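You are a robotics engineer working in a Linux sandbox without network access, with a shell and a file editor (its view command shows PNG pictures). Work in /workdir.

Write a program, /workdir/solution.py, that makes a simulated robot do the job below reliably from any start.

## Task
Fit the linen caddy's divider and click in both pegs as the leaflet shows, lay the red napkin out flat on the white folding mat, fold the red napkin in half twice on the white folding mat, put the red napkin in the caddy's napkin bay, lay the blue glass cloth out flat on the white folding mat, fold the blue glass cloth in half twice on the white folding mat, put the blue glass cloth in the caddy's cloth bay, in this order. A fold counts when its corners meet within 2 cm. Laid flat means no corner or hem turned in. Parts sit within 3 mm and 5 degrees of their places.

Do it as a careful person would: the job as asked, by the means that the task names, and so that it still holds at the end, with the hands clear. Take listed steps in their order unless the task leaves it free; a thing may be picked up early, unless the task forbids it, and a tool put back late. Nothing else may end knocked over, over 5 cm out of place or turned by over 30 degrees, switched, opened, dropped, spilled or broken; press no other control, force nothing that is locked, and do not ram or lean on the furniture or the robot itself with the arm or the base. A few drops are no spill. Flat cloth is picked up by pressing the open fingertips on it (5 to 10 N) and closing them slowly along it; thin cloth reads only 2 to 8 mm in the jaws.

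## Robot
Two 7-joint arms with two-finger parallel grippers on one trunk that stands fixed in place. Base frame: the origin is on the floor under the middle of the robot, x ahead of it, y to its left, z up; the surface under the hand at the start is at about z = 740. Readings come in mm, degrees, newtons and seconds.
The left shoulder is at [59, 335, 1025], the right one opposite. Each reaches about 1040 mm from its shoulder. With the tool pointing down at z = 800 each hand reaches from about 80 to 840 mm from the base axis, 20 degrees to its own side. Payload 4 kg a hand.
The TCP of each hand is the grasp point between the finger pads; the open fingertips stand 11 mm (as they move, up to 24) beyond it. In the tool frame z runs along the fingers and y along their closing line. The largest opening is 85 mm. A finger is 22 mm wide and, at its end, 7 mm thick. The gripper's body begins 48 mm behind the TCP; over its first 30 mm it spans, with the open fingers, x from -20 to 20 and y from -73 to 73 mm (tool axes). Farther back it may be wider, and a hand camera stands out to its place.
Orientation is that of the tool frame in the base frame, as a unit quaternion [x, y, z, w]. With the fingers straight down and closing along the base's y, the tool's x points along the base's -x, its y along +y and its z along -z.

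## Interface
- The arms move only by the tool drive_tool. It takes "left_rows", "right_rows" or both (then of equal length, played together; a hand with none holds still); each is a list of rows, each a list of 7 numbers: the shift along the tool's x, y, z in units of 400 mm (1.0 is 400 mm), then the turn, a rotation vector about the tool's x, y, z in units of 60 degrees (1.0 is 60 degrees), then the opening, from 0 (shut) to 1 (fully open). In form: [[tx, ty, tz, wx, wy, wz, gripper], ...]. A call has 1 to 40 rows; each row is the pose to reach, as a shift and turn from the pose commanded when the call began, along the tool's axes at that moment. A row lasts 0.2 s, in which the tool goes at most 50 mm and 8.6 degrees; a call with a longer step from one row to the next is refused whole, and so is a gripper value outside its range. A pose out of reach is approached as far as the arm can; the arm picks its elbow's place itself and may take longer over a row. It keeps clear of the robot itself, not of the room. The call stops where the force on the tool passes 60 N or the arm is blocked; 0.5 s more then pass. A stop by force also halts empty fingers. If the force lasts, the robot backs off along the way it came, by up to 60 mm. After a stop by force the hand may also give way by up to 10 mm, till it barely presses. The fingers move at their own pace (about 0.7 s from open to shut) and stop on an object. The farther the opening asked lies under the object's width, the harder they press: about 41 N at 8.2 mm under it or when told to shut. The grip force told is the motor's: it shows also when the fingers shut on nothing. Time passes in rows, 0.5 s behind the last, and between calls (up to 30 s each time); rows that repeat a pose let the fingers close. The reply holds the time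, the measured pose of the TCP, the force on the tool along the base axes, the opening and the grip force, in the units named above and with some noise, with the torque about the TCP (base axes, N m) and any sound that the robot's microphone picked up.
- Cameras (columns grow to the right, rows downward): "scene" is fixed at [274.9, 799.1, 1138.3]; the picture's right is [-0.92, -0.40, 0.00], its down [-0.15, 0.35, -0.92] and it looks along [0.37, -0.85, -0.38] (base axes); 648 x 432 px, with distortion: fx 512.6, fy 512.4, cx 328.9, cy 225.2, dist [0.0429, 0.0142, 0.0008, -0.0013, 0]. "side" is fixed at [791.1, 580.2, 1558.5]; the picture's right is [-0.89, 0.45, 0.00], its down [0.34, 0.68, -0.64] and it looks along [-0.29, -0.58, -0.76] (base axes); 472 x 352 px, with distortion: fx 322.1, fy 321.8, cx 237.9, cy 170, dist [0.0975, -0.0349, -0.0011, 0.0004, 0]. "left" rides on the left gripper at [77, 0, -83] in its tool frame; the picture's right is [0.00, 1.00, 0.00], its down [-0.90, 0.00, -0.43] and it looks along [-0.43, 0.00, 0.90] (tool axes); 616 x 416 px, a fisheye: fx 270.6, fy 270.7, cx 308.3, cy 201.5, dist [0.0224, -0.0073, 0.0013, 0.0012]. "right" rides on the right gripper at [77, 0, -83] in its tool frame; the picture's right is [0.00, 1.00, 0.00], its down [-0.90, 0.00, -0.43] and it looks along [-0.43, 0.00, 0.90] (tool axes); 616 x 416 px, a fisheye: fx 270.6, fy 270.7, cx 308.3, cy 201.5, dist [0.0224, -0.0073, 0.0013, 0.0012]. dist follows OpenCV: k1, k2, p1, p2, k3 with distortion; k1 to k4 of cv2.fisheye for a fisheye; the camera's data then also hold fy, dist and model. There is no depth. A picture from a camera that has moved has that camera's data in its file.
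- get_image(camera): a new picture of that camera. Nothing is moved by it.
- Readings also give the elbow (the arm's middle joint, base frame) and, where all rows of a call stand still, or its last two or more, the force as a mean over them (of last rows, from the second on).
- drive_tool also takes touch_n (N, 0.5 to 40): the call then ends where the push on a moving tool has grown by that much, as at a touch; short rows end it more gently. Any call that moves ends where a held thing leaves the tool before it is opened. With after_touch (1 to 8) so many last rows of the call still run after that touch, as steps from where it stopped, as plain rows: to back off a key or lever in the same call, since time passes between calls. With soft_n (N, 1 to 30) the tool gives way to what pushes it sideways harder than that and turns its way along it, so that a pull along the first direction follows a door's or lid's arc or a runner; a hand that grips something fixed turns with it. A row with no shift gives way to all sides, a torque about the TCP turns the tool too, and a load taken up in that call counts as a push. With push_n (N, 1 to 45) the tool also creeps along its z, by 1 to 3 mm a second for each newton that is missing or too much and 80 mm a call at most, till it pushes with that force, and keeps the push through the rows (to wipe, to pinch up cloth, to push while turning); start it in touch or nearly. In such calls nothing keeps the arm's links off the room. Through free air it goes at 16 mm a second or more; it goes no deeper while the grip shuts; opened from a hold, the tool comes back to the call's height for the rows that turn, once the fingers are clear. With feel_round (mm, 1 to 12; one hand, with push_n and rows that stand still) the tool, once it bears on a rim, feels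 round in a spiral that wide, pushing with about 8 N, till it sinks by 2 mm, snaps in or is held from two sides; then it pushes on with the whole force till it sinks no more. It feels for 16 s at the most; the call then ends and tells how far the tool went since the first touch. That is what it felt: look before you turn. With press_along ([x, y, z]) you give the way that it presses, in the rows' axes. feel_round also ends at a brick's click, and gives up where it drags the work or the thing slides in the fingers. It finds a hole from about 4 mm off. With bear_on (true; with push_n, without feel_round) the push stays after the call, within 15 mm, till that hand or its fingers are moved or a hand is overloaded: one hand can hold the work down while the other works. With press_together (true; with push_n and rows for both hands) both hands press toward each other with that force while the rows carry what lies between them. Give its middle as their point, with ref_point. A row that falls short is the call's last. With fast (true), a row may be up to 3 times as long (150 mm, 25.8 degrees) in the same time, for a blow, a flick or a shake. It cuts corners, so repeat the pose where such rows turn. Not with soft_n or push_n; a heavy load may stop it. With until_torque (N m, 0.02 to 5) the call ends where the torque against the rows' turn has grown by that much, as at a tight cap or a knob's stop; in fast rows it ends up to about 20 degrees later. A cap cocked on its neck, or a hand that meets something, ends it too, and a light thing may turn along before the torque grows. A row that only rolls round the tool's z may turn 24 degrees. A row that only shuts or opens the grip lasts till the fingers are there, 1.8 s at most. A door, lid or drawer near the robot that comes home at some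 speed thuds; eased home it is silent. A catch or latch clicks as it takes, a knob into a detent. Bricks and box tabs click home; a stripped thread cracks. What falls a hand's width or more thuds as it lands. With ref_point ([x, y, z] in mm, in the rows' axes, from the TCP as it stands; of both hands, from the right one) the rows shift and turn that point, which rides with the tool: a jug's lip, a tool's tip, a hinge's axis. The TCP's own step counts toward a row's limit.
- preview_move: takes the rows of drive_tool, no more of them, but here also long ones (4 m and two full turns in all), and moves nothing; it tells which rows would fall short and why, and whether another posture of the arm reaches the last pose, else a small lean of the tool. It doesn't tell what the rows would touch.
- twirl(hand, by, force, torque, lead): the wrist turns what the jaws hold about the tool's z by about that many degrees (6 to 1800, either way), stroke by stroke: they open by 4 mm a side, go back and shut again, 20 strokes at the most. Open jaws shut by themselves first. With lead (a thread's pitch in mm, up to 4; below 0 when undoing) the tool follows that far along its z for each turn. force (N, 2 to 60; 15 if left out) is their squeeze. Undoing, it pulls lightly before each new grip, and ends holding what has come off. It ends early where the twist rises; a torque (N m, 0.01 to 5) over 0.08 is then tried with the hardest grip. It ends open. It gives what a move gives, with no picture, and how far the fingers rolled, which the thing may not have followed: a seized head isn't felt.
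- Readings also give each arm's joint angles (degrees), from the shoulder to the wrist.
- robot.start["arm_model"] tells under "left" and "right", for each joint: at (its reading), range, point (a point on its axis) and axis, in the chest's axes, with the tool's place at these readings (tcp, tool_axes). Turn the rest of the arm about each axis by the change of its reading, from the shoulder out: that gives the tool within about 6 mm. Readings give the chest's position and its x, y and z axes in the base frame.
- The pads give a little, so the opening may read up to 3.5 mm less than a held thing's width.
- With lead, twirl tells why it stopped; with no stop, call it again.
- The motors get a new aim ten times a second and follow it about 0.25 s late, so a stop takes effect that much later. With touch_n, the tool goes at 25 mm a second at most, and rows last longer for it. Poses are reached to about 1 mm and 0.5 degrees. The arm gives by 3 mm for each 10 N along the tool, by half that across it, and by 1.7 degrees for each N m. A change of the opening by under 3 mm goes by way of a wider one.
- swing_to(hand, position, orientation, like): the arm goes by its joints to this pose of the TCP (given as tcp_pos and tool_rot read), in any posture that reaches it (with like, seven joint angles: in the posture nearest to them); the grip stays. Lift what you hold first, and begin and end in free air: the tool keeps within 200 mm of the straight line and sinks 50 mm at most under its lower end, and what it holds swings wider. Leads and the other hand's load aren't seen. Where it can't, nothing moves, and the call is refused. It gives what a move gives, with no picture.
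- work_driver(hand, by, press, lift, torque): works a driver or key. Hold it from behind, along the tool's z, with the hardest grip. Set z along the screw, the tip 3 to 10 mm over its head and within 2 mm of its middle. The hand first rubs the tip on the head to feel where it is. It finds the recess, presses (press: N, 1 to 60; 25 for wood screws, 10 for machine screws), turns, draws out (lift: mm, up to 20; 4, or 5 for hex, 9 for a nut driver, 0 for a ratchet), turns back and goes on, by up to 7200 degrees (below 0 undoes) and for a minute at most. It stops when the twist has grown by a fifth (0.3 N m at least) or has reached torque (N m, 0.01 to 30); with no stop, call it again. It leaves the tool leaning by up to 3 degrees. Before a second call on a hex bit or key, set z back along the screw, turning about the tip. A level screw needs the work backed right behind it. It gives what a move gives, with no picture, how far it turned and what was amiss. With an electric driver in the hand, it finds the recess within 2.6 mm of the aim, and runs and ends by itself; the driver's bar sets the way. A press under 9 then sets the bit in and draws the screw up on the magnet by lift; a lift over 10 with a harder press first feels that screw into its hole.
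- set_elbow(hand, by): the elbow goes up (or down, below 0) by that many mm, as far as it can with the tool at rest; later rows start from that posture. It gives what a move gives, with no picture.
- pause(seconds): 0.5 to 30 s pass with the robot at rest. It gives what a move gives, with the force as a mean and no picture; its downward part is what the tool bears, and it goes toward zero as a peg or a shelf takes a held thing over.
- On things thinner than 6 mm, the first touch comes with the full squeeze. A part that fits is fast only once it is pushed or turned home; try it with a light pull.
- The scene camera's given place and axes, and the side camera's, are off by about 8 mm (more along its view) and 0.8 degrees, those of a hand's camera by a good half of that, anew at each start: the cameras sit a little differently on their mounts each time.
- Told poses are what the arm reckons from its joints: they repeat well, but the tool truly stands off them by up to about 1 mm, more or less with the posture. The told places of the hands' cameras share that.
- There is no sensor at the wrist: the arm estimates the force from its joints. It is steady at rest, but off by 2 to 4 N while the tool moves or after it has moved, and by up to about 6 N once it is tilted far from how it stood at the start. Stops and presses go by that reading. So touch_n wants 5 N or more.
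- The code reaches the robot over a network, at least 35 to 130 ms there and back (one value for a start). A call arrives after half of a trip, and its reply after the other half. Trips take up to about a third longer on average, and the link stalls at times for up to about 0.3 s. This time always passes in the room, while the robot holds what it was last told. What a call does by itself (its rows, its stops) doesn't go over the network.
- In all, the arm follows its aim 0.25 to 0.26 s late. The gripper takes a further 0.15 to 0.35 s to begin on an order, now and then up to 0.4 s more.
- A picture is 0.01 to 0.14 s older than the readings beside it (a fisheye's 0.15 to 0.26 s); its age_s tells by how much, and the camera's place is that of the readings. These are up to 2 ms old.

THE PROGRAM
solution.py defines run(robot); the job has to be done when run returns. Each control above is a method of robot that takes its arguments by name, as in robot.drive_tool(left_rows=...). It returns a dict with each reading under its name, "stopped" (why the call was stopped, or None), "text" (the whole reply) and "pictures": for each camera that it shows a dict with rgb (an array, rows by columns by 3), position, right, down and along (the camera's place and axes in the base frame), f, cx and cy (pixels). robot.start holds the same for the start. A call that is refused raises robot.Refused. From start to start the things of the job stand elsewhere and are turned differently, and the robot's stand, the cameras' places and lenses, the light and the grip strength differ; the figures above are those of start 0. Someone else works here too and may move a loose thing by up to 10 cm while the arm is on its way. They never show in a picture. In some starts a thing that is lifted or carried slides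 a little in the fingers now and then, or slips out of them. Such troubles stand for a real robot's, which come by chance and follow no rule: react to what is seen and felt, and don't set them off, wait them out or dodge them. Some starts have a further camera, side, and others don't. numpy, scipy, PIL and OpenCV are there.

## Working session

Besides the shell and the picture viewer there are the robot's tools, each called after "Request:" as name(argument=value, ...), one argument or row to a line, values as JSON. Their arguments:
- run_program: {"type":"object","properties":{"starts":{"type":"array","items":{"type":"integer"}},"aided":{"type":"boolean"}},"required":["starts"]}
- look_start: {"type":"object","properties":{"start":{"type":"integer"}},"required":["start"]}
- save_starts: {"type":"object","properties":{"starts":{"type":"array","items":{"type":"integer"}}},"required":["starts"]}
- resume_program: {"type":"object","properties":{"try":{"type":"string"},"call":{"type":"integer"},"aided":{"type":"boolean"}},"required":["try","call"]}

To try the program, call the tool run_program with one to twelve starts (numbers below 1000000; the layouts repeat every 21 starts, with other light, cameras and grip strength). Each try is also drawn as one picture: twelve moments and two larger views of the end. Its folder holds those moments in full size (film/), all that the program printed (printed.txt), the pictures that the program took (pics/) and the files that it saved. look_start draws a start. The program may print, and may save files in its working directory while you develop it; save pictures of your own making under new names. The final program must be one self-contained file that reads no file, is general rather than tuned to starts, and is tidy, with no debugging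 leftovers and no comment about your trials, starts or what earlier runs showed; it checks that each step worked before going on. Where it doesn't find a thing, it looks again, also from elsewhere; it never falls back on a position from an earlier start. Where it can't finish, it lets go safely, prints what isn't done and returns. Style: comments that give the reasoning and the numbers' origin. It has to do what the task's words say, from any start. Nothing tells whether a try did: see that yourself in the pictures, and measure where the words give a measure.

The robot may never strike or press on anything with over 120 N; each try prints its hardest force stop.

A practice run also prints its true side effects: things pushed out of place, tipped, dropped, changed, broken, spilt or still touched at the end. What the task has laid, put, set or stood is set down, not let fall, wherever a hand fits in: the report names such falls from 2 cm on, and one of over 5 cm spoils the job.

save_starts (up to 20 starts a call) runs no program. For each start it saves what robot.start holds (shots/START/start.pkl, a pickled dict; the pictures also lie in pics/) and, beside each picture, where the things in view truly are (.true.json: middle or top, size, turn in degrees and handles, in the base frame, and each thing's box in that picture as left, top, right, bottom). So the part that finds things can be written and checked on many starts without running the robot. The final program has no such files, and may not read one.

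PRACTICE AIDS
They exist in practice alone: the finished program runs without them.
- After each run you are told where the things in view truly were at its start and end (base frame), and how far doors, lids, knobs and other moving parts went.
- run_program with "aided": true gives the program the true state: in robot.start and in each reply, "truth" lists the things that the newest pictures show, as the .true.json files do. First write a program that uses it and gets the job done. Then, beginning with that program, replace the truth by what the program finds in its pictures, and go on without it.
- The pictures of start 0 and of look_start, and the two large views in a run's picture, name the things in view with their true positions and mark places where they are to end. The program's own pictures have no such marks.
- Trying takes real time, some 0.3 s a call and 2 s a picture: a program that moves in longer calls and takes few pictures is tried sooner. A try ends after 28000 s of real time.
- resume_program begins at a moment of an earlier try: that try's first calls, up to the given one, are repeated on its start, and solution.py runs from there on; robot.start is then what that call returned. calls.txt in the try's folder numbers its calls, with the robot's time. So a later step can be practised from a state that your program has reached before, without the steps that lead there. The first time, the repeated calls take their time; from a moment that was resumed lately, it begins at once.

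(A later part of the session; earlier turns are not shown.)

```bash
cd /workdir; cat src/50_bench.py src/60_parts.py src/70_outline.py
```

```text
# ---------------------------------------------------------------- the workplace

class Bench:
    """The robot, its cameras and what is known of the table."""

    def __init__(self, robot):
        self.bot = Robot(robot)
        self.eyes = Eyes(self.bot)
        self.mat = None  # the middle of its top
        self.mat_axes = None
        self.caddy = None
        self.pegged = []  # the colours of the pegs that are in
        self.holder = []  # as obstacles
        self.overview = []

    def survey(self):
        """Look over the table from three sides with each hand: it shows the things and calibrates the cameras."""
        bot, eyes = self.bot, self.eyes
        posts = {'left': np.array([480.0, 200, 1010]), 'right': np.array([480.0, -230, 1010])}
        for hand in HANDS:
            # The arms may start wound up; a swing brings each into the elbow-up posture.
            if not bot.swing(hand, posts[hand], tool(0, 15)):
                bot.travel({hand: (posts[hand], tool(0, 15), None)})
        bot.go({h: [(None, None, 0)] for h in HANDS}, rest=3)
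        bot.empty = {h: bot.opening(h) for h in HANDS}
        print('empty', bot.empty)  #DEV
        for yaw, lean in ((80, 40), (-80, 40), (0, 15)):
            bot.go({h: [(posts[h], tool(yaw, lean), bot.FULL)] for h in HANDS}, rest=2)
            for hand in HANDS:
                eyes.album[hand].append(eyes.noted(hand, bot.picture(hand)))
        for hand in HANDS:
            eyes.learn_mount(hand, posts[hand])
        taken = eyes.album['left'][-3:] + eyes.album['right'][-3:]
        mat = find_mat([eyes.corrected(cam) for cam in taken[1:4] + taken[5:]])
        if mat is None:
            raise Setback('the mat is not to be seen')
        self.mat, self.mat_axes = mat[:3], turn(UP, mat[3])
        for hand in HANDS:
            eyes.learn_tint(hand, self.mat)
        self.overview = [eyes.corrected(cam) for cam in taken]
        self.caddy = find_caddy(self.overview, self.mat + [0, 200, 0], 450)
        if self.caddy is None:
            self.search_caddy()

    def alone(self, hand):
        """Park the other hand."""
        other = HANDS[hand == 'left']
        if np.linalg.norm(self.bot.place(other) - self.bot.parked(other)[0]) > 20:
            self.bot.travel({other: self.bot.parked(other)})

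    def search_caddy(self):
        self.alone('left')
        for along, aside in ((0, 380), (200, 380), (-120, 380), (0, 200)):
            target = self.mat + [along, aside, 0]
            self.caddy = find_caddy([self.eyes.view('left', target, 330)], target, 350, self.pegged)
            if self.caddy:
                return
        raise Setback("the caddy's sockets are not to be seen")

    def measure_caddy(self):
        """Look straight down on the sockets. Returns the picture."""
        for _ in range(2):
            target = (self.caddy.socket('red') + self.caddy.socket('blue')) / 2
            cam = self.eyes.view('left', target, 220, yaws=bearing(self.caddy.x) + np.array([90, -90]), learn=True)
            found = find_caddy([cam], target, 250, self.pegged)
            if found:
                self.caddy = found
                return cam
            self.search_caddy()
        raise Setback("the caddy's sockets are not to be seen")

    def obstacles(self):
        return self.caddy.obstacles() + self.holder

    def on_mat(self, x, y, z=MAT_TOP):
        return at(self.mat + self.mat_axes @ [x, y, 0], z)

    def floor(self, point):
        """The height of what a thing at this place lies on."""
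        if np.all(np.abs(self.caddy.local(point)[:2]) < [194, 97]):
            return CADDY_FLOOR
        return MAT_TOP if np.all(np.abs((point - self.mat) @ self.mat_axes)[:2] < MAT_HALF) else TABLE


# ---------------------------------------------------------------- divider

def locate_divider(bench):
    """The divider's pose from close by."""
    eyes = bench.eyes
    rough = find_divider(bench.overview, bench.on_mat(230, 0), 160)
    if rough is None:
        raise Setback('the divider is not to be seen')
    cam = eyes.view('right', rough[:3], 190, yaws=[rough[3] - 90], back=120, learn=True)
    pose = find_divider([cam], rough, 110)
    if pose is None:
        raise Setback('the divider is not where it was')
    return pose


def take_divider(bench, pose):
    """Grip the standing divider by the middle of its arch. Returns its pose in the tool frame."""
    bot, arm, caddy = bench.bot, bench.bot.arm['right'], bench.caddy

    def hand_at(middle, yaw, lean, pitch=0):
        # The fingers reach 20 mm down the plate, whose top is 25 mm above its middle.
        axes = turn(heading(yaw), -pitch) @ tool(yaw, lean)
        return middle + 5 * UP - TIP * axes[:, 2], axes

    def merit(lean, pitch):
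        seat = caddy.middle + 25 * UP
        slack = min(arm.slack(*hand_at(middle + rise * UP, yaw, lean, p)) for rise in (0, 55)
                    for middle, yaw, p in ((pose[:3], pose[3], pitch), (seat, bearing(caddy.y), 0)))
        return min(slack, 5) - 0.02 * abs(lean - 15) - 0.6 * pitch

    # Leaning along the plate is free. Pitching rocks the holder, so it is only for a far-off divider.
    lean, pitch = max(itertools.product(range(0, 46, 5), range(13)), key=lambda option: merit(*option))
    print('divider lean', lean, 'pitch', pitch)  #DEV
    place, axes = hand_at(pose[:3], pose[3], lean, pitch)
    bot.travel({'right': (place + 45 * UP, axes, 30)}, rest=2)
    found, score = fitted(DIVIDER_SHAPE, [bench.eyes.look('right')], 'grey', [pose], (3, 0, 0, 1, 0, 0))
    print('hover', found.round(1), round(score, 2))  #DEV
    if score < 0.25:
        raise Setback('the divider is not where it was')
    bot.go({'right': [(place, axes, 30)] * 2 + [(place, axes, 0)]}, step=25, rest=3)
    if not 2 < bot.opening('right') < 7:
        raise Setback('the fingers missed the divider')
    bot.move('right', place + 30 * UP, step=12)
    upright = hand_at(pose[:3], pose[3], lean)
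    return upright[1].T @ (pose[:3] - upright[0]), upright[1].T @ pose_axes(pose)


def insert_divider(bench, hand, offset, turned):
    """Lower the held divider into the slot; `offset` and `turned` are its pose in the tool frame."""
    bot = bench.bot

    def hand_at(height):
        caddy = bench.caddy
        axes = np.array([caddy.y, -caddy.x, UP]).T @ turned.T
        return caddy.middle + (25 + height) * UP - axes @ offset, axes

    # The rim is 36 mm over the floor; 18 mm more clear it even if the plate has turned in the fingers.
    place, axes = hand_at(54)
    bot.go({hand: [(at(bot.place(hand), place[2]), None, None), (place, axes, None)]}, step=35, rest=2)
    seen = find_caddy([bench.eyes.look(hand, learn=bench.caddy.middle)], bench.caddy.middle, 300)
    if seen:
        # This hand's own view is the better one across the slot, the view from above along it.
        shift = bench.caddy.local(seen.middle)
        print('slot shift', shift.round(1))  #DEV
        if abs(shift[1]) < 6:
            seen.middle -= 0.7 * shift[1] * seen.y
        bench.caddy = seen
    bot.move(hand, *hand_at(42), step=20, rest=1)
    seat = hand_at(0)[0]
    for _ in range(3):
        bot.move(hand, at(bot.place(hand), seat[2] - 4), step=5, touch_n=10)
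        print('divider down to', (bot.place(hand) - seat).round(1))  #DEV
        if bot.place(hand)[2] < seat[2] + 4:
            break
        bot.push(hand, 12, feel_round=4)
        print('divider felt to', (bot.place(hand) - seat).round(1), bot.state['stopped'])  #DEV
        if bot.place(hand)[2] < seat[2] + 4:
            break
    bot.move(hand, opening=25, rest=1)
    bot.move(hand, bot.place(hand) + 50 * UP)


def fit_divider(bench):
    bench.alone('left')
    bench.measure_caddy()
    bench.alone('right')
    pose = locate_divider(bench)
    along, behind = heading(pose[3]), heading(pose[3] - 90)
    bench.holder = [(pose[:3] - 17 * behind - 75 * along, pose[:3] - 17 * behind + 75 * along, 35, HOLDER_TOP),
                    (pose[:3] - 78 * along, pose[:3] + 78 * along, 12, HOLDER_TOP + 14)]
    insert_divider(bench, 'right', *take_divider(bench, pose))


# ---------------------------------------------------------------- pegs

PEG_SEAT = CADDY_RIM + 17.5  # height of the middle of a seated peg's cap


def peg_grip(bench, pose, socket, obstacles):
    """The hand, its pose on the peg's cap, and its axes at the socket with the peg upright."""
    axis = pose_axes(pose)[:, 2]
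    cap, floor = pose[:3] + 11.5 * axis, bench.floor(pose[:3])
    # The fingers close across the peg's axis, so a turn about the closing line stands it up.
    ways = [(yaw, 0) for yaw in range(0, 360, 15)] if pose[4] == 0 else [
        (bearing(-axis), pose[4]), (bearing(axis), -pose[4])]
    options = []
    for hand, arm in bench.bot.arm.items():
        def merit(place, yaw, lean):
            aside = abs(wrap(yaw - bearing(arm.outward(place))))
            slack = min(arm.slack(place + rise * UP, tool(yaw, lean)) for rise in (0, 55))
            return min(slack, 20) - 0.03 * aside - 0.05 * abs(lean - 15) - 0.3 * max(0, -lean - 30, lean - 40)

        ends = {}
        for (yaw, tilt), lean in itertools.product(ways, range(-45, 56, 5)):
            axes, last = tool(yaw, lean), lean - tilt
            if not -45 <= last <= 55:
                continue
            # The cap sits 10 mm up the pads, unless that would put a finger's corner into the table.
            tips = cap + 10.5 * axes[:, 2]
            place = at(tips, max(tips[2], floor + 2 + 11 * abs(axes[2, 0]))) - TIP * axes[:, 2]
            if last not in ends:
                ends[last] = max((merit(at(socket, PEG_SEAT) - 13 * tool(y, last)[:, 2], y, last), y) for y in range(0, 360, 20))
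            score = merit(place, yaw, lean) + ends[last][0]
            options.append((score, hand, place, axes, tool(ends[last][1], last)))
    options.sort(key=lambda option: -option[0])
    return max(options[:150], key=lambda o: o[0] + 3 * min(clearance(o[2], o[3], 38, obstacles), 6))[1:]


def locate_peg(bench, colour):
    """The peg's pose from close by, and the hand that looked."""
    centre = bench.on_mat(100, 50)
    pose = find_peg(bench.overview, colour, centre, 450, bench.caddy)
    searches = [('right', 200, -100), ('left', 250, 120), ('right', -50, -100), ('left', 30, 330)]
    while True:
        if pose is not None:
            hand = peg_grip(bench, pose, bench.caddy.socket(colour), [])[0]
            bench.alone(hand)
            way = bearing(bench.bot.arm[hand].outward(pose[:3]))
            pictures = [bench.eyes.view(hand, pose[:3], 190, yaws=way + side * np.array([35, 20, 50, 80]), back=70) for side in (1, -1)]
            pose = find_peg(pictures, colour, pose, 130, bench.caddy)
            if pose is not None:
                return pose
        if not searches:
            raise Setback('the %s peg is not to be seen' % colour)
        hand, x, y = searches.pop(0)
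        bench.alone(hand)
        pose = find_peg([bench.eyes.view(hand, bench.on_mat(x, y), 300)], colour, bench.on_mat(x, y), 300, bench.caddy)


def press_peg(bench, hand, cap):
    """Press a peg home and square with the shut fingertips. Returns the height of its top."""
    bot = bench.bot
    place, axes = bot.arm[hand].easy(at(cap, PEG_SEAT + 2.5), yaw_and_lean(bot.axes(hand))[0], TIP)
    # Of leaning fingertips only the lower edge touches.
    edge = TIP * axes[:, 2] - np.clip(axes[2, 0] / 0.1, -1, 1) * 11 * axes[:, 0]
    place = at(cap, PEG_SEAT + 2.5) - edge
    bot.go({hand: [(bot.place(hand) + 35 * UP, None, None), (place + 25 * UP, axes, 0), (place + 12 * UP, axes, 0)]}, rest=2)
    bot.move(hand, place - 8 * UP, step=4, touch_n=18)
    height = (bot.place(hand) + edge)[2]
    bot.move(hand, place + 30 * UP)
    return height


def fit_peg_home(bench, colour):
    bot = bench.bot
    bench.alone('left')
    bench.measure_caddy()
    pose = locate_peg(bench, colour)
    print('PEG', colour, pose.round(1))  #DEV
    socket = bench.caddy.socket(colour)
    hand, place, axes, last = peg_grip(bench, pose, socket, bench.obstacles())
    print(hand, 'pick', yaw_and_lean(axes), 'end', yaw_and_lean(last))  #DEV
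    bench.alone(hand)
    offset = axes.T @ (pose[:3] + 11.5 * pose_axes(pose)[:, 2] - place)
    bot.travel({hand: (place + 45 * UP, axes, 38)})
    bot.go({hand: [(place, axes, 38)] * 2 + [(place, axes, 0)]}, step=25, rest=3)
    if not 16 < bot.opening(hand) < 25:
        raise Setback('the fingers missed the %s peg' % colour)
    seat = at(socket, PEG_SEAT) - last @ offset
    # 45 mm over its seat the stem clears the divider and the other peg.
    bot.go({hand: [(at(place, seat[2] + 45), None, None), (seat + 45 * UP, last, None), (seat + 12 * UP, last, None)]},
           step=35, rest=2)
    probe(bench, colour, 'above')  #DEV
    reply = bot.push(hand, 20, feel_round=5)
    print('peg', (bot.place(hand) - seat).round(1), reply.get('heard'), reply['stopped'])  #DEV
    cap = bot.place(hand) + bot.axes(hand) @ offset
    bot.move(hand, opening=38, rest=1)
    probe(bench, colour, 'released')  #DEV
    print('pressed', press_peg(bench, hand, cap), bot.state.get('heard'))  #DEV
    probe(bench, colour, 'pressed')  #DEV
    bench.pegged.append(colour)


# ---------------------------------------------------------------- seeing cloth

CLOTH_SIDES = {'red': np.array([290.0, 290.0]), 'blue': np.array([263.0, 303.0])}  # as they lie when laid out
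TAUT_SIDES = {'red': np.array([297.0, 297.0]), 'blue': np.array([275.0, 310.0])}  # and when drawn straight

Vertex = collections.namedtuple('Vertex', 'index point inward angle')


class Outline:
    """A cloth's outline from above: points 2 mm apart, counter-clockwise."""

    def __init__(self, rim, whole):
        self.whole = whole
        flat = rim[:, :2].astype(np.float32)
        if cv2.contourArea(flat, oriented=True) < 0:
            rim = rim[::-1]
        run = np.r_[0, np.cumsum(length(np.diff(rim, axis=0, append=rim[:1])))]
        self.rim = np.stack([np.interp(np.arange(0, run[-1], 2), run[:-1], values, period=run[-1]) for values in rim.T], -1)
        self.area = cv2.contourArea(flat)
        box = cv2.boxPoints(cv2.minAreaRect(flat))
        self.box = np.insert(box if cv2.contourArea(box, oriented=True) > 0 else box[::-1], 2, rim[0, 2], axis=1).astype(float)
        self.middle = self.box.mean(0)

    def vertices(self):
        """The convex bends of the outline, judged over 24 mm each way."""
        before, after = (np.roll(self.rim, shift, 0) - self.rim for shift in (12, -12))
        angles = np.where(np.cross(after, before)[:, 2] > 0, angle(before, after), 180)
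        return [Vertex(k, self.rim[k], unit(unit(before[k]) + unit(after[k])), angles[k])
                for k in np.flatnonzero((angles == ndimage.minimum_filter1d(angles, 21, mode='wrap')) & (angles < 150))]

    def stretch(self, first, last):
        return np.roll(self.rim, -first, 0)[:(last - first) % len(self.rim) + 1]

    def waviness(self, first, last):
        """How far the outline between two of its points strays from the straight line."""
        part = self.stretch(first, last)
        return length(np.cross(part - part[0], unit(part[-1] - part[0]))).max()

    def corners(self):
        """The four corners of a flat cloth, and how far short of each it ends.

        A corner is where its two hems would meet. Hems bow by 10 mm, so each is followed only near
        the corner, yet beyond the 25 mm that a pinched tip spoils."""
        def meeting(one, other):
            lines = []
            for part in (one, other):
                dx, dy, x, y = cv2.fitLine(part[:, :2].astype(np.float32), cv2.DIST_HUBER, 2, 0.01, 0.01).ravel()
                lines.append((dy, -dx, dx * y - dy * x))
            meet = np.cross(*lines)
            return at(meet / (meet[2] + 1e-9), self.box[0, 2])

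        found = []
        for corner in self.box:
            rim = np.roll(self.rim, -int(length(self.rim - corner).argmin()), 0)
            point = meeting(rim[14:48], rim[-48:-14])
            found.append(point if length(point - corner) < 45 and angle(rim[40] - rim[14], rim[-40] - rim[-14]) < 115 else corner)
        return np.array(found), np.array([length(self.rim - corner).min() for corner in found])

    def nearest(self, point):
        return int(length(self.rim - point).argmin())


def outline_in(cam, colour, centre, allowed, z=MAT_TOP + 2):
    """The largest patch of a colour where `allowed` holds, or None if it is too small for a cloth."""
    view = TopView(cam, centre, 330, z)
    patch = ((np.nan_to_num(shown(cam, colour, view.grid)) > 0.5) & allowed(view.grid)).astype(np.uint8)
    # The glass cloth's white stripes are 6 mm wide.
    patch = cv2.morphologyEx(patch, cv2.MORPH_CLOSE, cv2.getStructuringElement(cv2.MORPH_ELLIPSE, (13, 13)))
    patch = cv2.morphologyEx(patch, cv2.MORPH_OPEN, np.ones((3, 3)))
    rim = max(cv2.findContours(patch, cv2.RETR_EXTERNAL, cv2.CHAIN_APPROX_NONE)[0], key=cv2.contourArea, default=None)
    if rim is None or cv2.contourArea(rim) < 4000:
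        return None
    columns, rows = rim[:, 0].T
    whole = ndimage.binary_erosion(view.seen, iterations=4)[rows, columns].all()
    return Outline(ndimage.gaussian_filter1d(view.points(rim[:, 0]), 1.5, axis=0, mode='wrap'), whole)


def see_cloth(bench, colour, around):
    """The cloth's outline from straight above. It is sought around a point first, then all over the table."""
    bot = bench.bot

    def on_table(points):
        # The floor tiles, which are red too, show beyond the table's edge, 25 mm before the mat.
        x, y, _ = np.moveaxis((points - bench.mat) @ bench.mat_axes, -1, 0)
        for p in MASKS: x = np.where(length((points - p)[..., :2]) < 22, 999, x)  #DEV
        return (x > -MAT_HALF[0] - 22) & (x < 330) & (bench.caddy.local(points)[..., 1] < 95)

    for target in [around] + [bench.on_mat(x, y) for x, y in ((0, -350), (0, 0), (30, 290), (50, -620))]:
        for height in (420, 470, 500):
            hand = 'right' if target[1] < 130 else 'left'
            other = HANDS[hand == 'left']
            bot.travel({hand: bot.viewing(hand, target, height), other: bot.parked(other)}, rest=2)
            cam = bench.eyes.look(hand)
            outline = outline_in(cam, colour, target, on_table)
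            sketch(bench, colour, cam, outline, target)  #DEV
            if outline is None:
                break
            if outline.whole and length((outline.middle - target)[:2]) < 130:
                return outline
            target = outline.middle
        else:
            return outline
    raise Setback('the %s cloth is not to be seen' % colour)
```

```bash
cd /workdir; cat src/75_hands.py src/78_touch.py
```

```text
# ---------------------------------------------------------------- handling cloth

# A point of a hand's course. `tips` are places for the fingertips' lowest point, all with the same
# tool axes. The fingers close along `way`. `pitch` puts the wrist ahead along the way and `roll` to
# the left of it; each degree that reach takes from the pitch costs `firm`.
Station = collections.namedtuple('Station', 'tips way pitch firm opening roll care', defaults=(0, 0, 0))
# A pinch: the outer finger lands `outside` an edge and the inner one `width` mm farther `inward`.
# Of that width the outer finger covers `sweep`. It is lower by `drop`, which lets it scrape the mat.
# A leaning fingertip scrapes with one corner only, so each square degree of lean costs `care`.
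Grip = collections.namedtuple('Grip', 'edge inward width outside sweep drop care')

WIPE = 38.0
LEANS = np.arange(-44, 45, 4.0)


def edge_grip(bench, edge, inward, width, outside=6, drop=2.2):
    """A pinch on the cloth's edge. The wider it is, the better it holds and the more it kinks the cloth.

    The inner finger holds the cloth still and the outer one sweeps, but only as far as the mat's
    edge if it lands beside the mat: it would catch on that step."""
    steps = np.arange(0, width + 1, 2.0)
    ends = edge + (steps[:, None, None] - outside) * inward + np.outer([-11, 11], np.cross(UP, inward))
    inside = (MAT_HALF - np.abs((ends - bench.mat) @ bench.mat_axes)[..., :2]).min(2).max(1)
    catches = inside[0] < 2 and inside.max() > -2
    return Grip(edge, inward, width, outside, steps[np.argmax(inside > -4)] if catches else width, drop,
                np.interp(width, (44, 52), (0.15, 0.03)))


def anchor(grip):
    """Where the fingers meet."""
    return grip.edge + (grip.sweep - grip.outside) * grip.inward


def pinch_station(bench, grip):
    outer, inner = (grip.edge + (along - grip.outside) * grip.inward for along in (0, grip.width))
    drop = grip.drop + bench.floor(inner) - bench.floor(outer)
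    return Station([at((outer + inner) / 2, bench.floor(outer))], grip.inward, -np.degrees(drop / grip.width), 4, grip.width, 0, grip.care)


def release_station(tips, way, pitch=15, wipe=WIPE):
    """Pinched cloth stands upright in the jaws; pitched ahead, it falls forward when they open."""
    return Station([tips, tips + wipe * way], way, pitch, 0.6, 16)


def hand_options(bench, hand, course, facing, liked):
    """For each lean about the closing line that the hand may grip with: its cost and the poses along a course.

    `liked` is the lean of a grip that is already made."""
    arm, every = bench.bot.arm[hand], np.arange(len(LEANS))
    gripping = LEANS if liked is None else np.full(len(LEANS), liked)
    total, chosen, wound = (0.4 * np.abs(gripping) + course[0].care * gripping ** 2) * (liked is None), [], None
    for tips, way, pitch, firm, opening, roll, _ in course:
        # Only in free air may the hand roll otherwise than wished.
        changes, rolls = grid(np.arange(-60, 61, 5) if firm < 1 else [0],
                              roll + np.arange(-45, 46, 15) if firm < 0.3 else [roll]).T
        axes = turn(np.cross(UP, way), pitch + changes) @ tool(bearing(way) + 90 * facing, LEANS[:, None] - facing * rolls)
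        offsets = -TIP * axes[..., 2] + (np.abs(axes[..., 2, :2]) @ [11, opening / 2 + 4])[..., None] * UP
        cost = firm * np.abs(changes) + 0.12 * np.abs(rolls - roll)
        for point in tips:
            cost = cost + np.interp(arm.slack(point + offsets, axes), (-300, 6, 60), (900, 1, 0))
            if point[2] < CADDY_FLOOR + 70:
                cost = cost + np.interp(clearance(point + offsets, axes, opening, bench.obstacles()), (-40, 1, 6), (1500, 25, 0))
        # A change of lean twists the cloth in the jaws, and the last joint can't pass from one of its ends to the other.
        twist = np.abs(LEANS - gripping[:, None])[..., None]
        cost = cost + (1e3 * twist if firm >= 1 else firm * (0.2 * twist + 0.012 * twist ** 2))
        last_joint = arm.wrist(tips[0] + offsets, axes)[3]
        cost = cost + np.interp(np.abs(last_joint), (110, 135, 160), (0, 2, 15))
        if wound is not None:
            cost = cost + np.maximum(np.abs(last_joint - wound[:, None, None]) - 100, 0)
        if not chosen and liked is not None:
            cost = cost + 1e3 * (every[:, None] != every)[..., None]
        best = np.unravel_index(cost.reshape(len(LEANS), -1).argmin(1), last_joint.shape)
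        total, wound = total + cost[(every, *best)], last_joint[best]
        chosen.append([(tips[0] + offset, rot, None) for offset, rot in zip(offsets[best], axes[best])])
    return list(zip(total, zip(*chosen)))


def plan(bench, courses, facings=None, leans=None, room=28):
    """The cheapest poses along one or two hands' courses that keep the arms apart, and their cost.

    A facing is 1 for the camera left of the way and -1 for right."""
    options = [sorted((option for facing in ((1, -1) if facings is None else facings[hand])
                       for option in hand_options(bench, hand, course, facing, leans[hand] if leans else None)),
                      key=lambda option: option[0])[:20] for hand, course in courses.items()]
    for choice in sorted(itertools.product(*options), key=lambda choice: sum(cost for cost, _ in choice)):
        poses = {hand: list(option[1]) for hand, option in zip(courses, choice)}
        if len(poses) == 1 or all(bench.bot.gap(*pair) > room for pair in zip(poses['left'], poses['right'])):
            return sum(cost for cost, _ in choice), poses
    return np.inf, None


def lean_of(axes):
    return np.degrees(np.arcsin(axes[2, 0]))


def facing_of(axes, way):
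    return 1 if np.cross(way, axes[:, 0])[2] > 0 else -1


def facing_away(grips):
    """Facings that keep two hands' cameras on their outer sides."""
    middle = np.mean([anchor(grip) for grip in grips.values()], 0)
    return {h: (1 if np.cross(grip.inward, anchor(grip) - middle)[2] > 0 else -1,) for h, grip in grips.items()}


def hover(bench, grips, poses):
    """Go above the first poses of the courses, and tell whether the robot finds all of them in reach."""
    bot = bench.bot
    for hand in set(HANDS) - set(grips):
        bench.alone(HANDS[hand == 'left'])
    # Hands that work side by side turn into their poses farther apart.
    middle = np.mean([poses[h][0][0] for h in grips], 0)
    aside = {h: unit(poses[h][0][0] - middle) * max(110 - length(poses[h][0][0] - middle), 0) for h in grips}
    bot.travel({h: (poses[h][0][0] + aside[h] + 60 * UP, poses[h][0][1], grip.width) for h, grip in grips.items()})
    bot.go({h: [(poses[h][0][0] + 35 * UP, None, None)] for h in grips}, step=30, rest=1)
    bot.raise_elbows(grips)
    joints(bench, 'hover')  #DEV
    return bot.reaches(poses)


def first_in_reach(bench, options):
    """Hover for the cheapest of (cost, grips, poses, ...) that the robot can carry out, and return it."""
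    for option in sorted(options, key=lambda option: option[0])[:4]:
        if option[0] < 150 and hover(bench, *option[1:3]):
            return option
    raise Setback('the arms would not reach')


def pinch(bench, grips, poses, press=12):
    """Press the open fingertips down and close them slowly, then lift a little to see that they hold."""
    bot = bench.bot
    for attempt in range(3):
        # A miss has pushed the edge in, so the next try is wider on that side.
        widths = {h: grip.width + 9 * attempt for h, grip in grips.items()}
        sweeps = {h: (2 * grip.sweep / grip.width - 1) * grip.inward for h, grip in grips.items()}
        starts = {h: (poses[h][0][0] + 3.6 * attempt * sweeps[h], poses[h][0][1], widths[h]) for h in grips}
        if attempt and any(clearance(*start, bench.obstacles()) < 1 for start in starts.values()):
            break
        bot.go({h: [(place + rise * UP, axes, width) for rise in (22, 22, 22, 4)[0 if attempt else 2:]]
                for h, (place, axes, width) in starts.items()}, step=30, rest=1)
        first = dict(widths)  #DEV
        for _ in range(3):
            # A row that only shuts would last till the fingers are there, hence the 0.3 mm to and fro.
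            widths = {h: bot.opening(h) for h in grips}
            shares = np.r_[0, 0, np.linspace(0, 1, 3 + int(max(widths.values()) / 5)), 1]
            if not bot.drive({h: [(bot.place(h) + 0.42 * widths[h] * share * sweeps[h] + 0.3 * (k % 2) * grip.inward,
                                   bot.axes(h), widths[h] * (1 - share)) for k, share in enumerate(shares)]
                              for h, grip in grips.items()}, push_n=press)['stopped']:
                break
        # The first 4 mm only take the push off, which lets the jaws finish closing.
        bot.drive({h: [(bot.place(h) + rise * UP, bot.axes(h), 0) for rise in (4, 4.3, 4)] for h in grips})
        if any(bot.opening(h) > 20 for h in grips):
            bot.go({h: [(None, None, widths[h]), (bot.place(h) + 60 * UP, None, None)] for h in grips})
            raise Setback('the fingers caught on something hard')
        bot.drive({h: [(bot.place(h) + rise * UP + rise / 2 * sweeps[h], bot.axes(h), 0) for rise in (8, 15, 15)] for h in grips})
        print('  pinched', [(h[0], 'W%d' % first[h], 'lean%d' % lean_of(bot.axes(h)), bot.opening(h)) for h in grips], in_jaws(bench, grips))  #DEV
        grips = {h: grip for h, grip in grips.items() if not bot.holding(h, 1.15)}
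        if not grips:
            return
    raise Setback('the fingers missed the cloth')


def room_ahead(bench, place, axes, opening, way, wanted):
    """How much of a wanted way a hand can go before it comes within 3 mm of the caddy or the holder."""
    steps = np.arange(0, wanted + 1, 2.0)
    blocked = clearance(place + steps[:, None] * way, axes, opening, bench.obstacles()) < 3
    return steps[max(blocked.argmax() - 1, 0)] if blocked.any() else wanted


def release(bench, ways, wipe=WIPE):
    """Open while moving on, so that the rear finger stays behind the cloth and then strokes it down."""
    bot = bench.bot
    starts = {h: bot.place(h) for h in ways}
    room = {h: room_ahead(bench, starts[h], bot.axes(h), 16, way, wipe) for h, way in ways.items()}
    bot.drive({h: [(starts[h] + min(ahead, room[h]) * way, bot.axes(h), 16) for ahead in (0, 1, 3, 5, 6, 6)] for h, way in ways.items()})
    bot.go({h: [(starts[h] + room[h] * way + rise * UP, None, None) for rise in (0, 30)] for h, way in ways.items()}, step=12)


def lay_hem(bench, ways):
    """Let go of a hem that stands in the jaws, and turn it down.

    The rear finger follows the hem's own arc: a level stroke would drag the cloth along."""
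    bot = bench.bot
    starts = {h: bot.place(h) for h in ways}
    room = {h: room_ahead(bench, starts[h] - 3 * UP, bot.axes(h), 14, way, 24) for h, way in ways.items()}
    arc = (0, 0), (1, 0), (3, 0), (5, 0), (5, 0), (5, 7), (5, 14), (12, 13), (18, 9), (22, 3), (24, -2), (24, -3), (24, -3), (24, 8), (24, 35)
    print('  room', room)  #DEV
    bot.drive({h: [(starts[h] + min(ahead, room[h]) * way + rise * UP, bot.axes(h), 14) for ahead, rise in arc] for h, way in ways.items()})


def smoothing_station(bench, pin, outward, pitch):
    return Station([at(pin + along * outward, bench.floor(pin) + 1.5) for along in (4, 35)], outward, -pitch, 4, 70, 0, 0.03)


def smooth(bench, pins, pitch=1.2):
    """Hold the cloth down with one finger and sweep the other one outward over it, by opening the jaws.

    That turns down what stands up, opens what is turned in on top and draws out ridges, all without
    shifting the cloth. `pins` lists (where the holding finger goes, the way outward); two hands
    work at a time where they can."""
    bot, pins = bench.bot, list(pins)

    def pose(hand, opening, rise):
        station, axes = stations[hand], poses[hand][0][1]
        across = axes[:, 1] * np.sign(axes[:, 1] @ station.way)
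        return (station.tips[0] + (opening / 2 - 4) * across - finger_reach(opening) * axes[:, 2]
                + (11 * abs(axes[2, 0]) + rise) * UP, axes)

    while pins:
        options = []
        for shares in [{h: 0} for h in HANDS] + [dict(zip(HANDS, pair)) for k in range(1, len(pins)) for pair in ((0, k), (k, 0))]:
            if len(shares) == 1 or (pins[shares['left']][0] - pins[shares['right']][0])[1] > 120:
                stations = {h: smoothing_station(bench, *pins[k], pitch) for h, k in shares.items()}
                cost, poses = plan(bench, {h: [station] for h, station in stations.items()})
                options.append((cost - 12 * len(shares), shares, stations, poses))
        cost, shares, stations, poses = min(options, key=lambda option: option[0])
        pins = [pin for k, pin in enumerate(pins) if k not in shares.values()]
        if cost > 60:
            print('  smooth skipped', round(cost))  #DEV
            continue
        bot.travel({h: (*pose(h, 8, 30), 8) if h in shares else bot.parked(h) for h in HANDS}, level=830)
        bot.go({h: [(*pose(h, 8, 4), 8)] for h in shares}, step=25, rest=1)
        # The fingers begin a row later than the arm, so they are told a row earlier.
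        openings = np.r_[8, 8, 8, np.linspace(8, 70, 13), 70, 70]
        bot.drive({h: [(*pose(h, before, 4 - 0.3 * (k % 2)), opening) for k, (before, opening) in enumerate(zip(openings, openings[1:]))]
                   for h in shares}, push_n=P['ironF'])
        print('  smoothed', round(cost), [(h[0], 'lean%d' % lean_of(bot.axes(h)), 'z%.1f' % (bot.place(h) - pose(h, 70, 0)[0])[2], bot.opening(h), bot.force(h).round().tolist()) for h in shares], bot.state['stopped'] or '')  #DEV
        bot.go({h: [(bot.place(h) + 30 * UP, None, None)] for h in shares}, step=25)


def drag(bench, hand):
    """Let the cloth hang from one hand and lay it out toward the right, so that a corner trails on the mat."""
    bot = bench.bot
    start, end = bench.on_mat(10, 135), bench.on_mat(P['drag_x'], -215)
    way = unit(end - start)
    # The longest hang is the diagonal, 420 mm.
    course = [Station([start + (end - start) * share + rise * UP], way, 10, 0.1)
              for share, rise in ((0, 420), (0.05, 330), (0.45, 150), (0.86, 45))]
    poses = plan(bench, {hand: course + [release_station(end + 6 * UP, way, 25)]}, leans={hand: 0})[1][hand]
    bot.travel({hand: poses[0]}, rest=2, level=1020)
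    bot.raise_elbows([hand])
    bot.go({hand: poses[1:]}, step=35)
    head = bot.tips(hand)
    release(bench, {hand: way})
    return head, way


def put_down(bench):
    """After a setback: lay down whatever cloth is still held, and lift the hands clear."""
    bot = bench.bot
    high = [h for h in HANDS if bot.holding(h) and bot.tips(h)[2] > CADDY_RIM + 30]
    try:
        if len(high) == 2:
            # The plain way for two hands: ahead and down as far as they get, without turning.
            shift = bench.on_mat(110, -20, MAT_TOP + 25) - (bot.tips('left') + bot.tips('right')) / 2
            bot.drive({h: bot.between(bot.pose(h), (bot.place(h) + shift, bot.axes(h), 0), 16) for h in HANDS})
            high = [h for h in HANDS if bot.tips(h)[2] > CADDY_RIM + 30][-1:]
        free = [h for h in HANDS if h not in high]
        bot.go({h: [(None, None, max(bot.asked[h], 25))] for h in free}, rest=3)
        bot.travel({h: bot.parked(h) for h in free})
        for hand in high:
            drag(bench, hand)
    except Setback as trouble:
        print('  put_down:', trouble)  #DEV
        for hand in HANDS:
            if bot.holding(hand):
                place, axes, _ = bot.pose(hand)
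                level = CADDY_RIM + 60 if clearance(at(place, MAT_TOP + 45), axes, 30, bench.obstacles()) < 5 else MAT_TOP + 45
                bot.drive({hand: bot.between(bot.pose(hand), (at(place, level), axes, 0), 14)})
            bot.drive({hand: [(bot.place(hand) + rise * UP, bot.axes(hand), 40) for rise in (0, 0, 0, 30, 60)]})


# ---------------------------------------------------------------- fingertip work

LAYER = 1.2  # by so much each layer of cloth lifts a fingertip that presses with 6 N
FACE = grid(np.arange(-11, 12, 2), np.arange(-7, 8, 2), TIP)  # the end of the shut fingers, in the tool frame


def share_out(bench, regions, way):
    """Who works on each region (a list of points) with shut fingertips, and with which tool axes.

    Returns turns, each {hand: (index of the region, axes)}. Two hands work at once where they can."""
    def best(shares):
        cost, poses = min((plan(bench, {h: [Station(regions[k], closing, 0, 0.6, 2, 0, 0.02)] for h, k in shares.items()}, room=50)
                           for closing in (way, np.cross(UP, way))), key=lambda option: option[0])
        return cost, poses and {h: (k, poses[h][0][1]) for h, k in shares.items()}

    singles = [min((best({h: k}) for h in HANDS), key=lambda option: option[0]) for k in range(len(regions))]
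    print('   share', [round(c) for c, _ in singles])  #DEV
    if max(cost for cost, _ in singles) > 150:
        raise Unreached('no fingertip gets there')
    options = [(sum(cost for cost, _ in singles) + 25, [turn for _, turn in singles])]
    if len(regions) == 2 and length(np.array(regions[0])[:, None] - regions[1]).min() > 170:
        for order in itertools.permutations(range(2)):
            if (regions[order[0]][0] - regions[order[1]][0])[1] > -60:
                cost, together = best(dict(zip(HANDS, order)))
                options.append((cost, [together]))
    return min(options, key=lambda option: option[0])[1]


def touching(point, axes, inwards=()):
    """The TCP's place at which the shut fingertips stand on a point, or reach just up to it along some ways."""
    face = FACE @ axes.T
    low = face[face[:, 2] < face[:, 2].min() + LAYER / 2]
    reach = sum(inward * ((low - low.mean(0)) @ inward).max() for inward in inwards)
    return point - at(low.mean(0) + reach, face[:, 2].min())


def approach(bench, poses):
    """Bring shut fingertips 28 mm over where they will touch, above any standing tip. A hand without work is parked."""
    bot = bench.bot
    if bot.state['time_s'] > P['cap']: raise Setback('dev cap')  #DEV
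    above = {h: (place + 28 * UP, axes, 0) for h, (place, axes) in poses.items()}
    if all(length(bot.place(h) - above[h][0]) < 110 and np.abs(bot.axes(h) - above[h][1]).max() < 0.1 for h in above):
        bot.go({h: [(at(bot.place(h), above[h][0][2]), None, 0), above[h]] for h in above}, step=32)
    else:
        bot.travel({h: above.get(h) or bot.parked(h) for h in HANDS}, level=860, rest=1)


def lift_off(bench, hands):
    """The first millimetres go slowly: they take off the push, and with it the arm's sideways strain."""
    bot = bench.bot
    bot.drive({h: [(bot.place(h) + rise * UP, bot.axes(h), 0) for rise in (2, 4, 12, 28)] for h in hands})


def nudge(bench, shifts, way):
    """Press a fingertip on the cloth at each point and slide it by its shift.

    The pads grip cloth better than the mat does, and the mat better than cloth, so only the top layer follows."""
    bot = bench.bot
    for turn in share_out(bench, [[point, point + shift] for point, shift in shifts], way):
        poses = {h: (touching(shifts[k][0], axes), axes) for h, (k, axes) in turn.items()}
        approach(bench, poses)
        count = min(2 + int(max(length(shifts[k][1]) for k, _ in turn.values()) / 4), 30)
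        before = own_or_none(bench)  #DEV
        bot.drive({h: [(poses[h][0] + rise * UP + share * shifts[k][1], axes, 0)
                       for rise, share in [(16, 0)] + [(7, share) for share in np.r_[[0] * 4, np.linspace(0, 1, count), 1]]]
                   for h, (k, axes) in turn.items()}, push_n=P['nudgeF'])
        lift_off(bench, turn)
        moved(bench, before, [shifts[k][1] for k, _ in turn.values()])  #DEV


def feel(bench, regions, way, searches):
    """Run a search in each region and return their results.

    A search is a generator: it yields the arguments of touching() and is sent the height felt there."""
    bot, results = bench.bot, [None] * len(searches)
    for turn in share_out(bench, regions, way):
        asked = {h: next(searches[k]) for h, (k, _) in turn.items()}
        while asked:
            poses = {h: (touching(point, turn[h][1], inwards), turn[h][1]) for h, (point, inwards) in asked.items()}
            approach(bench, poses)
            bot.drive({h: [(place + rise * UP, axes, 0) for rise in [16] + [7] * 7] for h, (place, axes) in poses.items()}, push_n=6)
            if any(bot.force(h)[2] < 4.5 for h in poses):
                print('   (unsettled)', [bot.force(h)[2] for h in poses])  #DEV
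                bot.drive({h: [bot.pose(h)] * 5 for h in poses}, push_n=6)
            heights = {h: bot.place(h)[2] - poses[h][0][2] for h in poses}
            felt(bench, asked, heights)  #DEV
            for hand, height in heights.items():
                try:
                    asked[hand] = searches[turn[hand][0]].send(height)
                except StopIteration as end:
                    results[turn[hand][0]] = end.value
                    del asked[hand]
            if len(asked) < len(poses):
                lift_off(bench, poses)
    return results
```

```bash
cd /workdir; cat src/80_cloth.py
```

```text
# ---------------------------------------------------------------- laying flat

SIDE = {'left': 1, 'right': -1}


def lifting_course(bench, grips, hand):
    """From two pinches straight up, then round and over until the cloth hangs across the mat."""
    tips = {h: anchor(grip) - 4 * grip.inward for h, grip in grips.items()}
    line, middle, grip = tips['left'] - tips['right'], (tips['left'] + tips['right']) / 2, grips[hand]
    swing, square = wrap(bearing(bench.mat_axes[:, 1]) - bearing(line)), unit(np.cross(line, UP))
    # The closing line turns the short way until it is square to the line between the hands.
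    ahead, first = 1 if square @ grip.inward > 0 else -1, pinch_station(bench, grip)
    return [first._replace(way=ahead * first.way, pitch=ahead * first.pitch),
            Station([at(tips[hand], MAT_TOP + 90)], ahead * grip.inward, 0, 0.19)] + [
        Station([at(middle + moved * (bench.mat - middle) + SIDE[hand] * turn(UP, swung * swing) @ line / 2, MAT_TOP + rise)],
                turn(UP, swung * swing) @ square, 0, 0.1, 0, 28 * SIDE[hand])
        for moved, swung, rise in ((0.3, 0, 200), (0.7, 0.2, 290), (1, 0.6, 320), (1, 1, 320))]


def laying_course(bench, hand, span, hang, ahead, aside, beyond, splay=45):
    """Lay the hanging cloth down away from the robot, dragging it, until the hands are `ahead` of the mat's middle.

    With `beyond` its hem is first let down past the table's edge, 197 mm before the mat's middle.
    Drawn up over that edge and over the mat's, the trailing tips can't get under the cloth."""
    x, side = bench.mat_axes[:, 0], SIDE[hand]
    if beyond:
        path = (-185, hang + 32), (-222, hang + 15), (-222, hang - 50), (-150, hang - 70), (ahead - 160, 140), (ahead - 85, 60)
    else:
        path = (ahead - hang - 40, hang + 30), (ahead - hang - 22, hang - 5), (ahead - hang + 45, hang - 50), (ahead - 110, 100)
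    y = aside + side * span / 2
    # A corner is let go along its diagonal and well pitched, else its tip keeps standing up.
    return [Station([bench.on_mat(along, y, MAT_TOP + rise)], x, 12, 0.1, 0, 28 * side) for along, rise in path] + [
        Station([bench.on_mat(ahead - 45, y, MAT_TOP + 30)], turn(UP, 0.67 * splay * side) @ x, 20, 0.2),
        release_station(bench.on_mat(ahead, y, MAT_TOP + 4), turn(UP, splay * side) @ x, 20, wipe=10)]


def turns_over(grips):
    """Whether the side that is now on top will lie underneath."""
    line = grips['left'].edge - grips['right'].edge
    return sum(np.cross(grip.inward, line)[2] for grip in grips.values()) > 0


def pair_plans(bench, grips):
    """The ways to share two grips between the hands, as (cost, grips, poses)."""
    for one, other in (grips, grips[::-1]):
        line, taken = one.edge - other.edge, {'left': one, 'right': other}
        # The arms don't cross: the left hand is the left one, or at the cloth's left side the far one.
        if unit(line) @ bench.mat_axes[:, 1] > (-0.4 if unit(line) @ bench.mat_axes[:, 0] > 0 else 0.35):
            cost, poses = plan(bench, {h: lifting_course(bench, taken, h) + laying_course(
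                bench, h, min(length(line) + 10, 285), 280, 135, 0, False) for h in HANDS})
            yield cost, taken, poses


def stretch(bench, longest):
    """Move the hands apart until the cloth between them is taut. Returns their span."""
    bot, across, zero = bench.bot, bench.mat_axes[:, 1], None
    while True:
        span = length(bot.tips('left') - bot.tips('right')) + 10
        bot.go({h: [(bot.place(h) + SIDE[h] * 5 * across, None, None)] for h in HANDS})
        pull = (bot.force('right') - bot.force('left')) @ across / 2
        # The force reading shifts by a few newtons whenever the arms start to move, so the first step sets its zero.
        zero = pull if zero is None else zero
        print(' %.0f:%.1f' % (span, pull - zero), end='')  #DEV
        if span > longest or not all(bot.holding(h) for h in HANDS):
            bot.go({h: [(bot.place(h) - SIDE[h] * max(span / 2 - 85, 0) * across, None, None)] for h in HANDS})
            raise Setback('the cloth slid from the fingers')
        if pull - zero > 3:
            return span - 1.2 * (pull - zero) - 2


def spread(bench, grips, poses, size, odds):
    """Lift the cloth by two pinches, pull it taut between them and lay it out on the mat."""
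    bot, x = bench.bot, bench.mat_axes[:, 0]
    pinch(bench, grips, poses)
    # A clean tip reads 2.4 mm at the most and takes 6 mm from the span; a kinked one takes more.
    held = sum(np.interp(bot.opening(h), (2.2, 3), (6, 16)) for h in HANDS)
    odds = {h: odds[h] if bot.opening(h) < 4.5 else min(odds[h], 0.5) for h in HANDS}
    bot.go({h: poses[h][1:6] for h in HANDS}, step=45, rest=1)
    bot.raise_elbows(HANDS)
    span = stretch(bench, length(size) + 10)
    cloth_probe(bench, 'hanging span %.0f' % span)  #DEV
    misses = np.abs(span + held - size)
    # The cloth is laid toward the mat's right edge, which leaves the fingers room beside the caddy.
    if misses.min() < 28:
        hang = size[1 - misses.argmin()] - held / 2
        ahead, aside = (hang - held / 2) / 2, (span + held) / 2 - 160
    elif span > size.max():
        hang, ahead, aside = 230, 90, 125 - span / 2
    else:
        # The hem below the likelier corner comes to lie near the mat's middle.
        hang, ahead, aside = size.max(), 130, min((odds['right'] - odds['left']) * span / 3, 115 - span / 2)
    for beyond, splay in itertools.product((True, False)[int(misses.min() >= 28):], (45, 0)):
        courses = {h: laying_course(bench, h, span, hang, ahead, aside, beyond, splay) for h in HANDS}
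        cost, poses = plan(bench, courses, {h: (facing_of(bot.axes(h), x),) for h in HANDS}, {h: 0 for h in HANDS})
        print('  lay: held %.0f' % held, misses, 'beyond', beyond, 'cost %.0f' % cost, 'flip', turns_over(grips))  #DEV
        if cost < 300 and bot.reaches(poses):
            break
    else:
        raise Setback('the arms would not reach')
    bot.go({h: poses[h][:1 + beyond] for h in HANDS}, step=35, rest=3)
    bot.go({h: poses[h][1 + beyond:] for h in HANDS}, step=30)
    heads = [(bot.tips(h), 0.95 if misses.min() < 12 else odds[h]) for h in HANDS]
    cloth_probe(bench, 'down ' + in_jaws(bench, HANDS))  #DEV
    release(bench, {h: course[-1].way for h, course in courses.items()}, wipe=10)
    return heads, x


def corner_odds(outline, trail):
    """The outline's vertices with the chance that each is a corner of the cloth.

    A crease meets a hem at 90 degrees or more, so a sharper vertex is a corner unless a pinch made
    it. What trails last behind the hands hung lowest, and that is always a corner."""
    vertices, odds = outline.vertices(), []
    for vertex in vertices:
        chance = np.interp(vertex.angle, (95, 115, 150), (0.8, 0.3, 0.05))
        if trail is not None:
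            heads, way = trail
            if vertex.point @ way < (outline.rim @ way).min() + 12:
                chance = max(chance, np.interp(vertex.angle, (110, 150), (0.95, 0.5)))
            for head, was in heads:
                if length((vertex.point - head)[:2]) < 45:
                    chance = was * np.interp(vertex.angle, (115, 150), (1, 0.5))
        odds.append(chance)
    return vertices, odds


def promising_pairs(outline, size, trail):
    """Pairs of vertices for the two hands, as (promise, vertices, their odds of being corners)."""
    pairs = []
    for (a, p), (b, q) in itertools.combinations(zip(*corner_odds(outline, trail)), 2):
        apart = length(a.point - b.point)
        if apart < 105:
            continue
        match = np.interp(min(np.abs(apart + 4 - size)), (14, 35), (1, 0))
        straight = min(outline.waviness(a.index, b.index), outline.waviness(b.index, a.index)) < 16
        # Two neighbouring corners end the search. A corner and a point of its hem bring a neighbour to light.
        neighbours = 0 if apart > size.max() + 20 else 0.35 + 0.4 * match + 0.25 * match * straight
        ending = max(p * q, 0.5 * match * max(p, q)) * neighbours
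        opening = max(p, q) * (0.2 + 0.2 * straight + 0.1 * min(apart / 200, 1)) * (apart < size.max() + 20)
        # Taking the same two points again would change little.
        again = trail is not None and all(any(length((v.point - head)[:2]) < 50 for head, _ in trail[0]) for v in (a, b))
        pairs.append(((ending + (1 - ending) * opening) * (0.25 if again else 1), (a, b), (p, q)))
    return pairs


def vertex_grip(bench, vertex, chance, veer):
    """A fold springs out of the narrow pinch that suits a corner."""
    width = np.interp(chance, (0.5, 0.8, 0.9), (52, 42, P['tipW']))
    return edge_grip(bench, vertex.point, turn(UP, veer) @ vertex.inward, width, 9, width * np.radians(3))


def drag_by_an_edge(bench, outline, trail, missed):
    """Drag the cloth over the mat by its likeliest corner."""
    options = []
    for vertex, chance in zip(*corner_odds(outline, trail)):
        for hand, veer in itertools.product(HANDS, (0, -30, 30)):
            grip = vertex_grip(bench, vertex, chance, veer)
            cost, poses = plan(bench, {hand: [pinch_station(bench, grip)]})
            cost += 0.1 * abs(veer) + 25 * (hand == 'left') + 40 * (1 - chance)
            options.append((cost + 30 * sum(length(vertex.point - point) < 25 for point in missed), {hand: grip}, poses, chance))
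    _, grips, poses, chance = first_in_reach(bench, options)
    mark(bench, 'drag', list(grips.values()), [chance])  #DEV
    missed += [grip.edge for grip in grips.values()]
    pinch(bench, grips, poses)
    head, way = drag(bench, *grips)
    return [(head, chance)], way


def sides(outline, corners):
    """Like promising_pairs(), for a cloth that lies nearly flat."""
    vertices = []
    for corner in corners:
        inward = unit(corners.mean(0) - corner)
        near = outline.rim[length(np.cross(outline.rim - corner, inward)) < 11]
        vertices.append(Vertex(0, corner + ((near - corner) @ inward).min() * inward, inward, 90))
    return [(0.9, (vertices[k - 1], vertices[k]), (0.95, 0.95)) for k in range(4)]


def spread_once(bench, outline, size, pairs, trail, missed):
    """The most promising move that the arms can make. Returns where the hands let go, and their way.

    `missed` lists the points where a move has failed since the cloth last changed."""
    best = -np.inf, None
    pairs = [(promise * 0.6 ** sum(length(v.point - point) < 25 for v in pair for point in missed), pair, odds)
             for promise, pair, odds in pairs if length((outline.middle - bench.mat)[:2]) < 200]
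    for promise, pair, odds in sorted(pairs, key=lambda pair: -pair[0])[:6]:
        for veers in [(0, 0)] + list(itertools.product((25, -25), repeat=2)):
            if promise - 0.1 * any(veers) <= max(best[0], 0.12):
                break
            grips = [vertex_grip(bench, *choice) for choice in zip(pair, odds, veers)]
            for cost, taken, poses in pair_plans(bench, grips):
                # A pinch turns a tip under. Only if the cloth is turned over does it come to the top, to be smoothed out.
                merit = promise * (1 if turns_over(taken) else 1 - 0.4 * promise ** 2) - 0.1 * any(veers) - max(cost - 45, 0) / 200
                if cost < 130 and merit > best[0]:
                    best = merit, (taken, poses, size, dict(zip(HANDS, odds if taken['left'] is grips[0] else odds[::-1])))
                    best_cost = cost  #DEV
    if best[1] is None:
        return drag_by_an_edge(bench, outline, trail, missed)
    mark(bench, 'pair %.2f cost %.0f' % (best[0], best_cost), list(best[1][0].values()), list(best[1][3].values()))  #DEV
    missed += [grip.edge for grip in best[1][0].values()]
    # How the cloth is laid down is settled once it hangs.
    if not hover(bench, best[1][0], {h: poses[:6] for h, poses in best[1][1].items()}):
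        raise Setback('the arms would not reach')
    return spread(bench, *best[1])


def flatness(outline, size):
    """None unless the cloth lies open; else its corners, how far short of each it ends, and whether its hems lie well."""
    if outline.area < 0.85 * size.prod():
        return None
    corners, gaps = outline.corners()
    ends = [outline.nearest(corner) for corner in corners]
    waves = max(outline.waviness(ends[k - 1], ends[k]) for k in range(4))
    sides = length(corners - np.roll(corners, 1, 0))
    short = min((np.tile(wanted, 2) - sides for wanted in (size, size[::-1])), key=lambda short: np.abs(short).sum()).max()
    print('  flat? gaps', gaps, 'waves %.0f short %.0f area %.2f' % (waves, short, outline.area / size.prod()))  #DEV
    if gaps.max() > 45 or waves > 35 or short > 45:
        return None
    # A hem that is turned in takes 20 mm or more from the outline, and a blunt corner some of that too.
    return corners, gaps, max(waves - 4, short) < 16 + max(gaps.max() - 10, 0) and outline.area > 0.955 * size.prod()


def square_up(bench, colour, corners):
    """The two nudges that do most to draw a flat cloth into a rectangle on the mat; none if it is one."""
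    local = ((corners - bench.mat) @ bench.mat_axes)[:, :2]
    quarters = np.sign(local - local.mean(0))
    half = min((TAUT_SIDES[colour][::order] / 2 for order in (1, -1)), key=lambda half: np.abs(local - local.mean(0) - quarters * half).sum())
    # Around the cloth, 17 mm of mat are wanted for the outer finger of a pinch.
    play = np.maximum(MAT_HALF - half - 17, 0) + 2
    shifts = np.c_[np.clip(local.mean(0), -play, play) + quarters * half - local, np.zeros(4)] @ bench.mat_axes.T
    print('  square_up', shifts[:, :2].round().astype(int).tolist())  #DEV
    if length(shifts).max() < 7:
        return []
    # Limp cloth follows a pull, whereas a push only wrinkles it.
    outward = unit(corners - corners.mean(0))
    need = 0.5 * length(shifts) + (shifts * outward).sum(1)
    return [(at(corners[k] - 45 * outward[k], MAT_TOP), shifts[k]) for k in np.argsort(-need)[:2]]


def lay_flat(bench, colour, around):
    """Returns the flat cloth's outline."""
    size, trail, missed, smoothed, squared = CLOTH_SIDES[colour], None, [], 0, 0
    for _ in range(ROUNDS):
        outline = see_cloth(bench, colour, around)
        around = outline.middle
        corners, gaps, even = flatness(outline, size) or (None, None, False)
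        defects(bench, corners, gaps)  #DEV
        if bench.bot.state['time_s'] > P['until'] + (corners is not None) * 80: break  #DEV
        try:
            if corners is not None:
                # A tip that is turned in falls 12 mm or more short of its corner, one that stands up about 9.
                blunt = gaps > (4, 8, 11)[min(smoothed, 2)]
                pulls = square_up(bench, colour, corners)
                on_mat = np.all(np.abs((corners - bench.mat) @ bench.mat_axes)[:, :2] < MAT_HALF + 3)
                if blunt.any() and smoothed < 3 and (on_mat or squared >= 2):
                    outward = unit(corners - corners.mean(0))
                    smooth(bench, [(corners[k] - max(62, 2 * gaps[k] + 10) * outward[k], outward[k]) for k in np.flatnonzero(blunt)])
                    smoothed += 1
                    continue
                if pulls and squared < 4 + 2 * (not on_mat) and (smoothed < 3 or not blunt.any()):
                    nudge(bench, pulls, bench.mat_axes[:, 0])
                    squared += 1
                    continue
                if even and on_mat and gaps.max() < 11:
                    return outline
            pairs = promising_pairs(outline, size, trail) if corners is None else sides(outline, corners)
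            trail = spread_once(bench, outline, size, pairs, trail, missed)
            around, missed, smoothed, squared = bench.mat, [], 0, 0
        except Setback as trouble:
            print('Laying out the %s cloth: %s.' % (colour, trouble))
            if any(bench.bot.tips(h)[2] > CADDY_RIM + 30 and bench.bot.asked[h] == 0 for h in HANDS):
                trail, missed, around = None, [], bench.mat
            smoothed, squared = smoothed + 1, squared + 1
            put_down(bench)
    raise Setback("the %s cloth won't lie flat" % colour)
```

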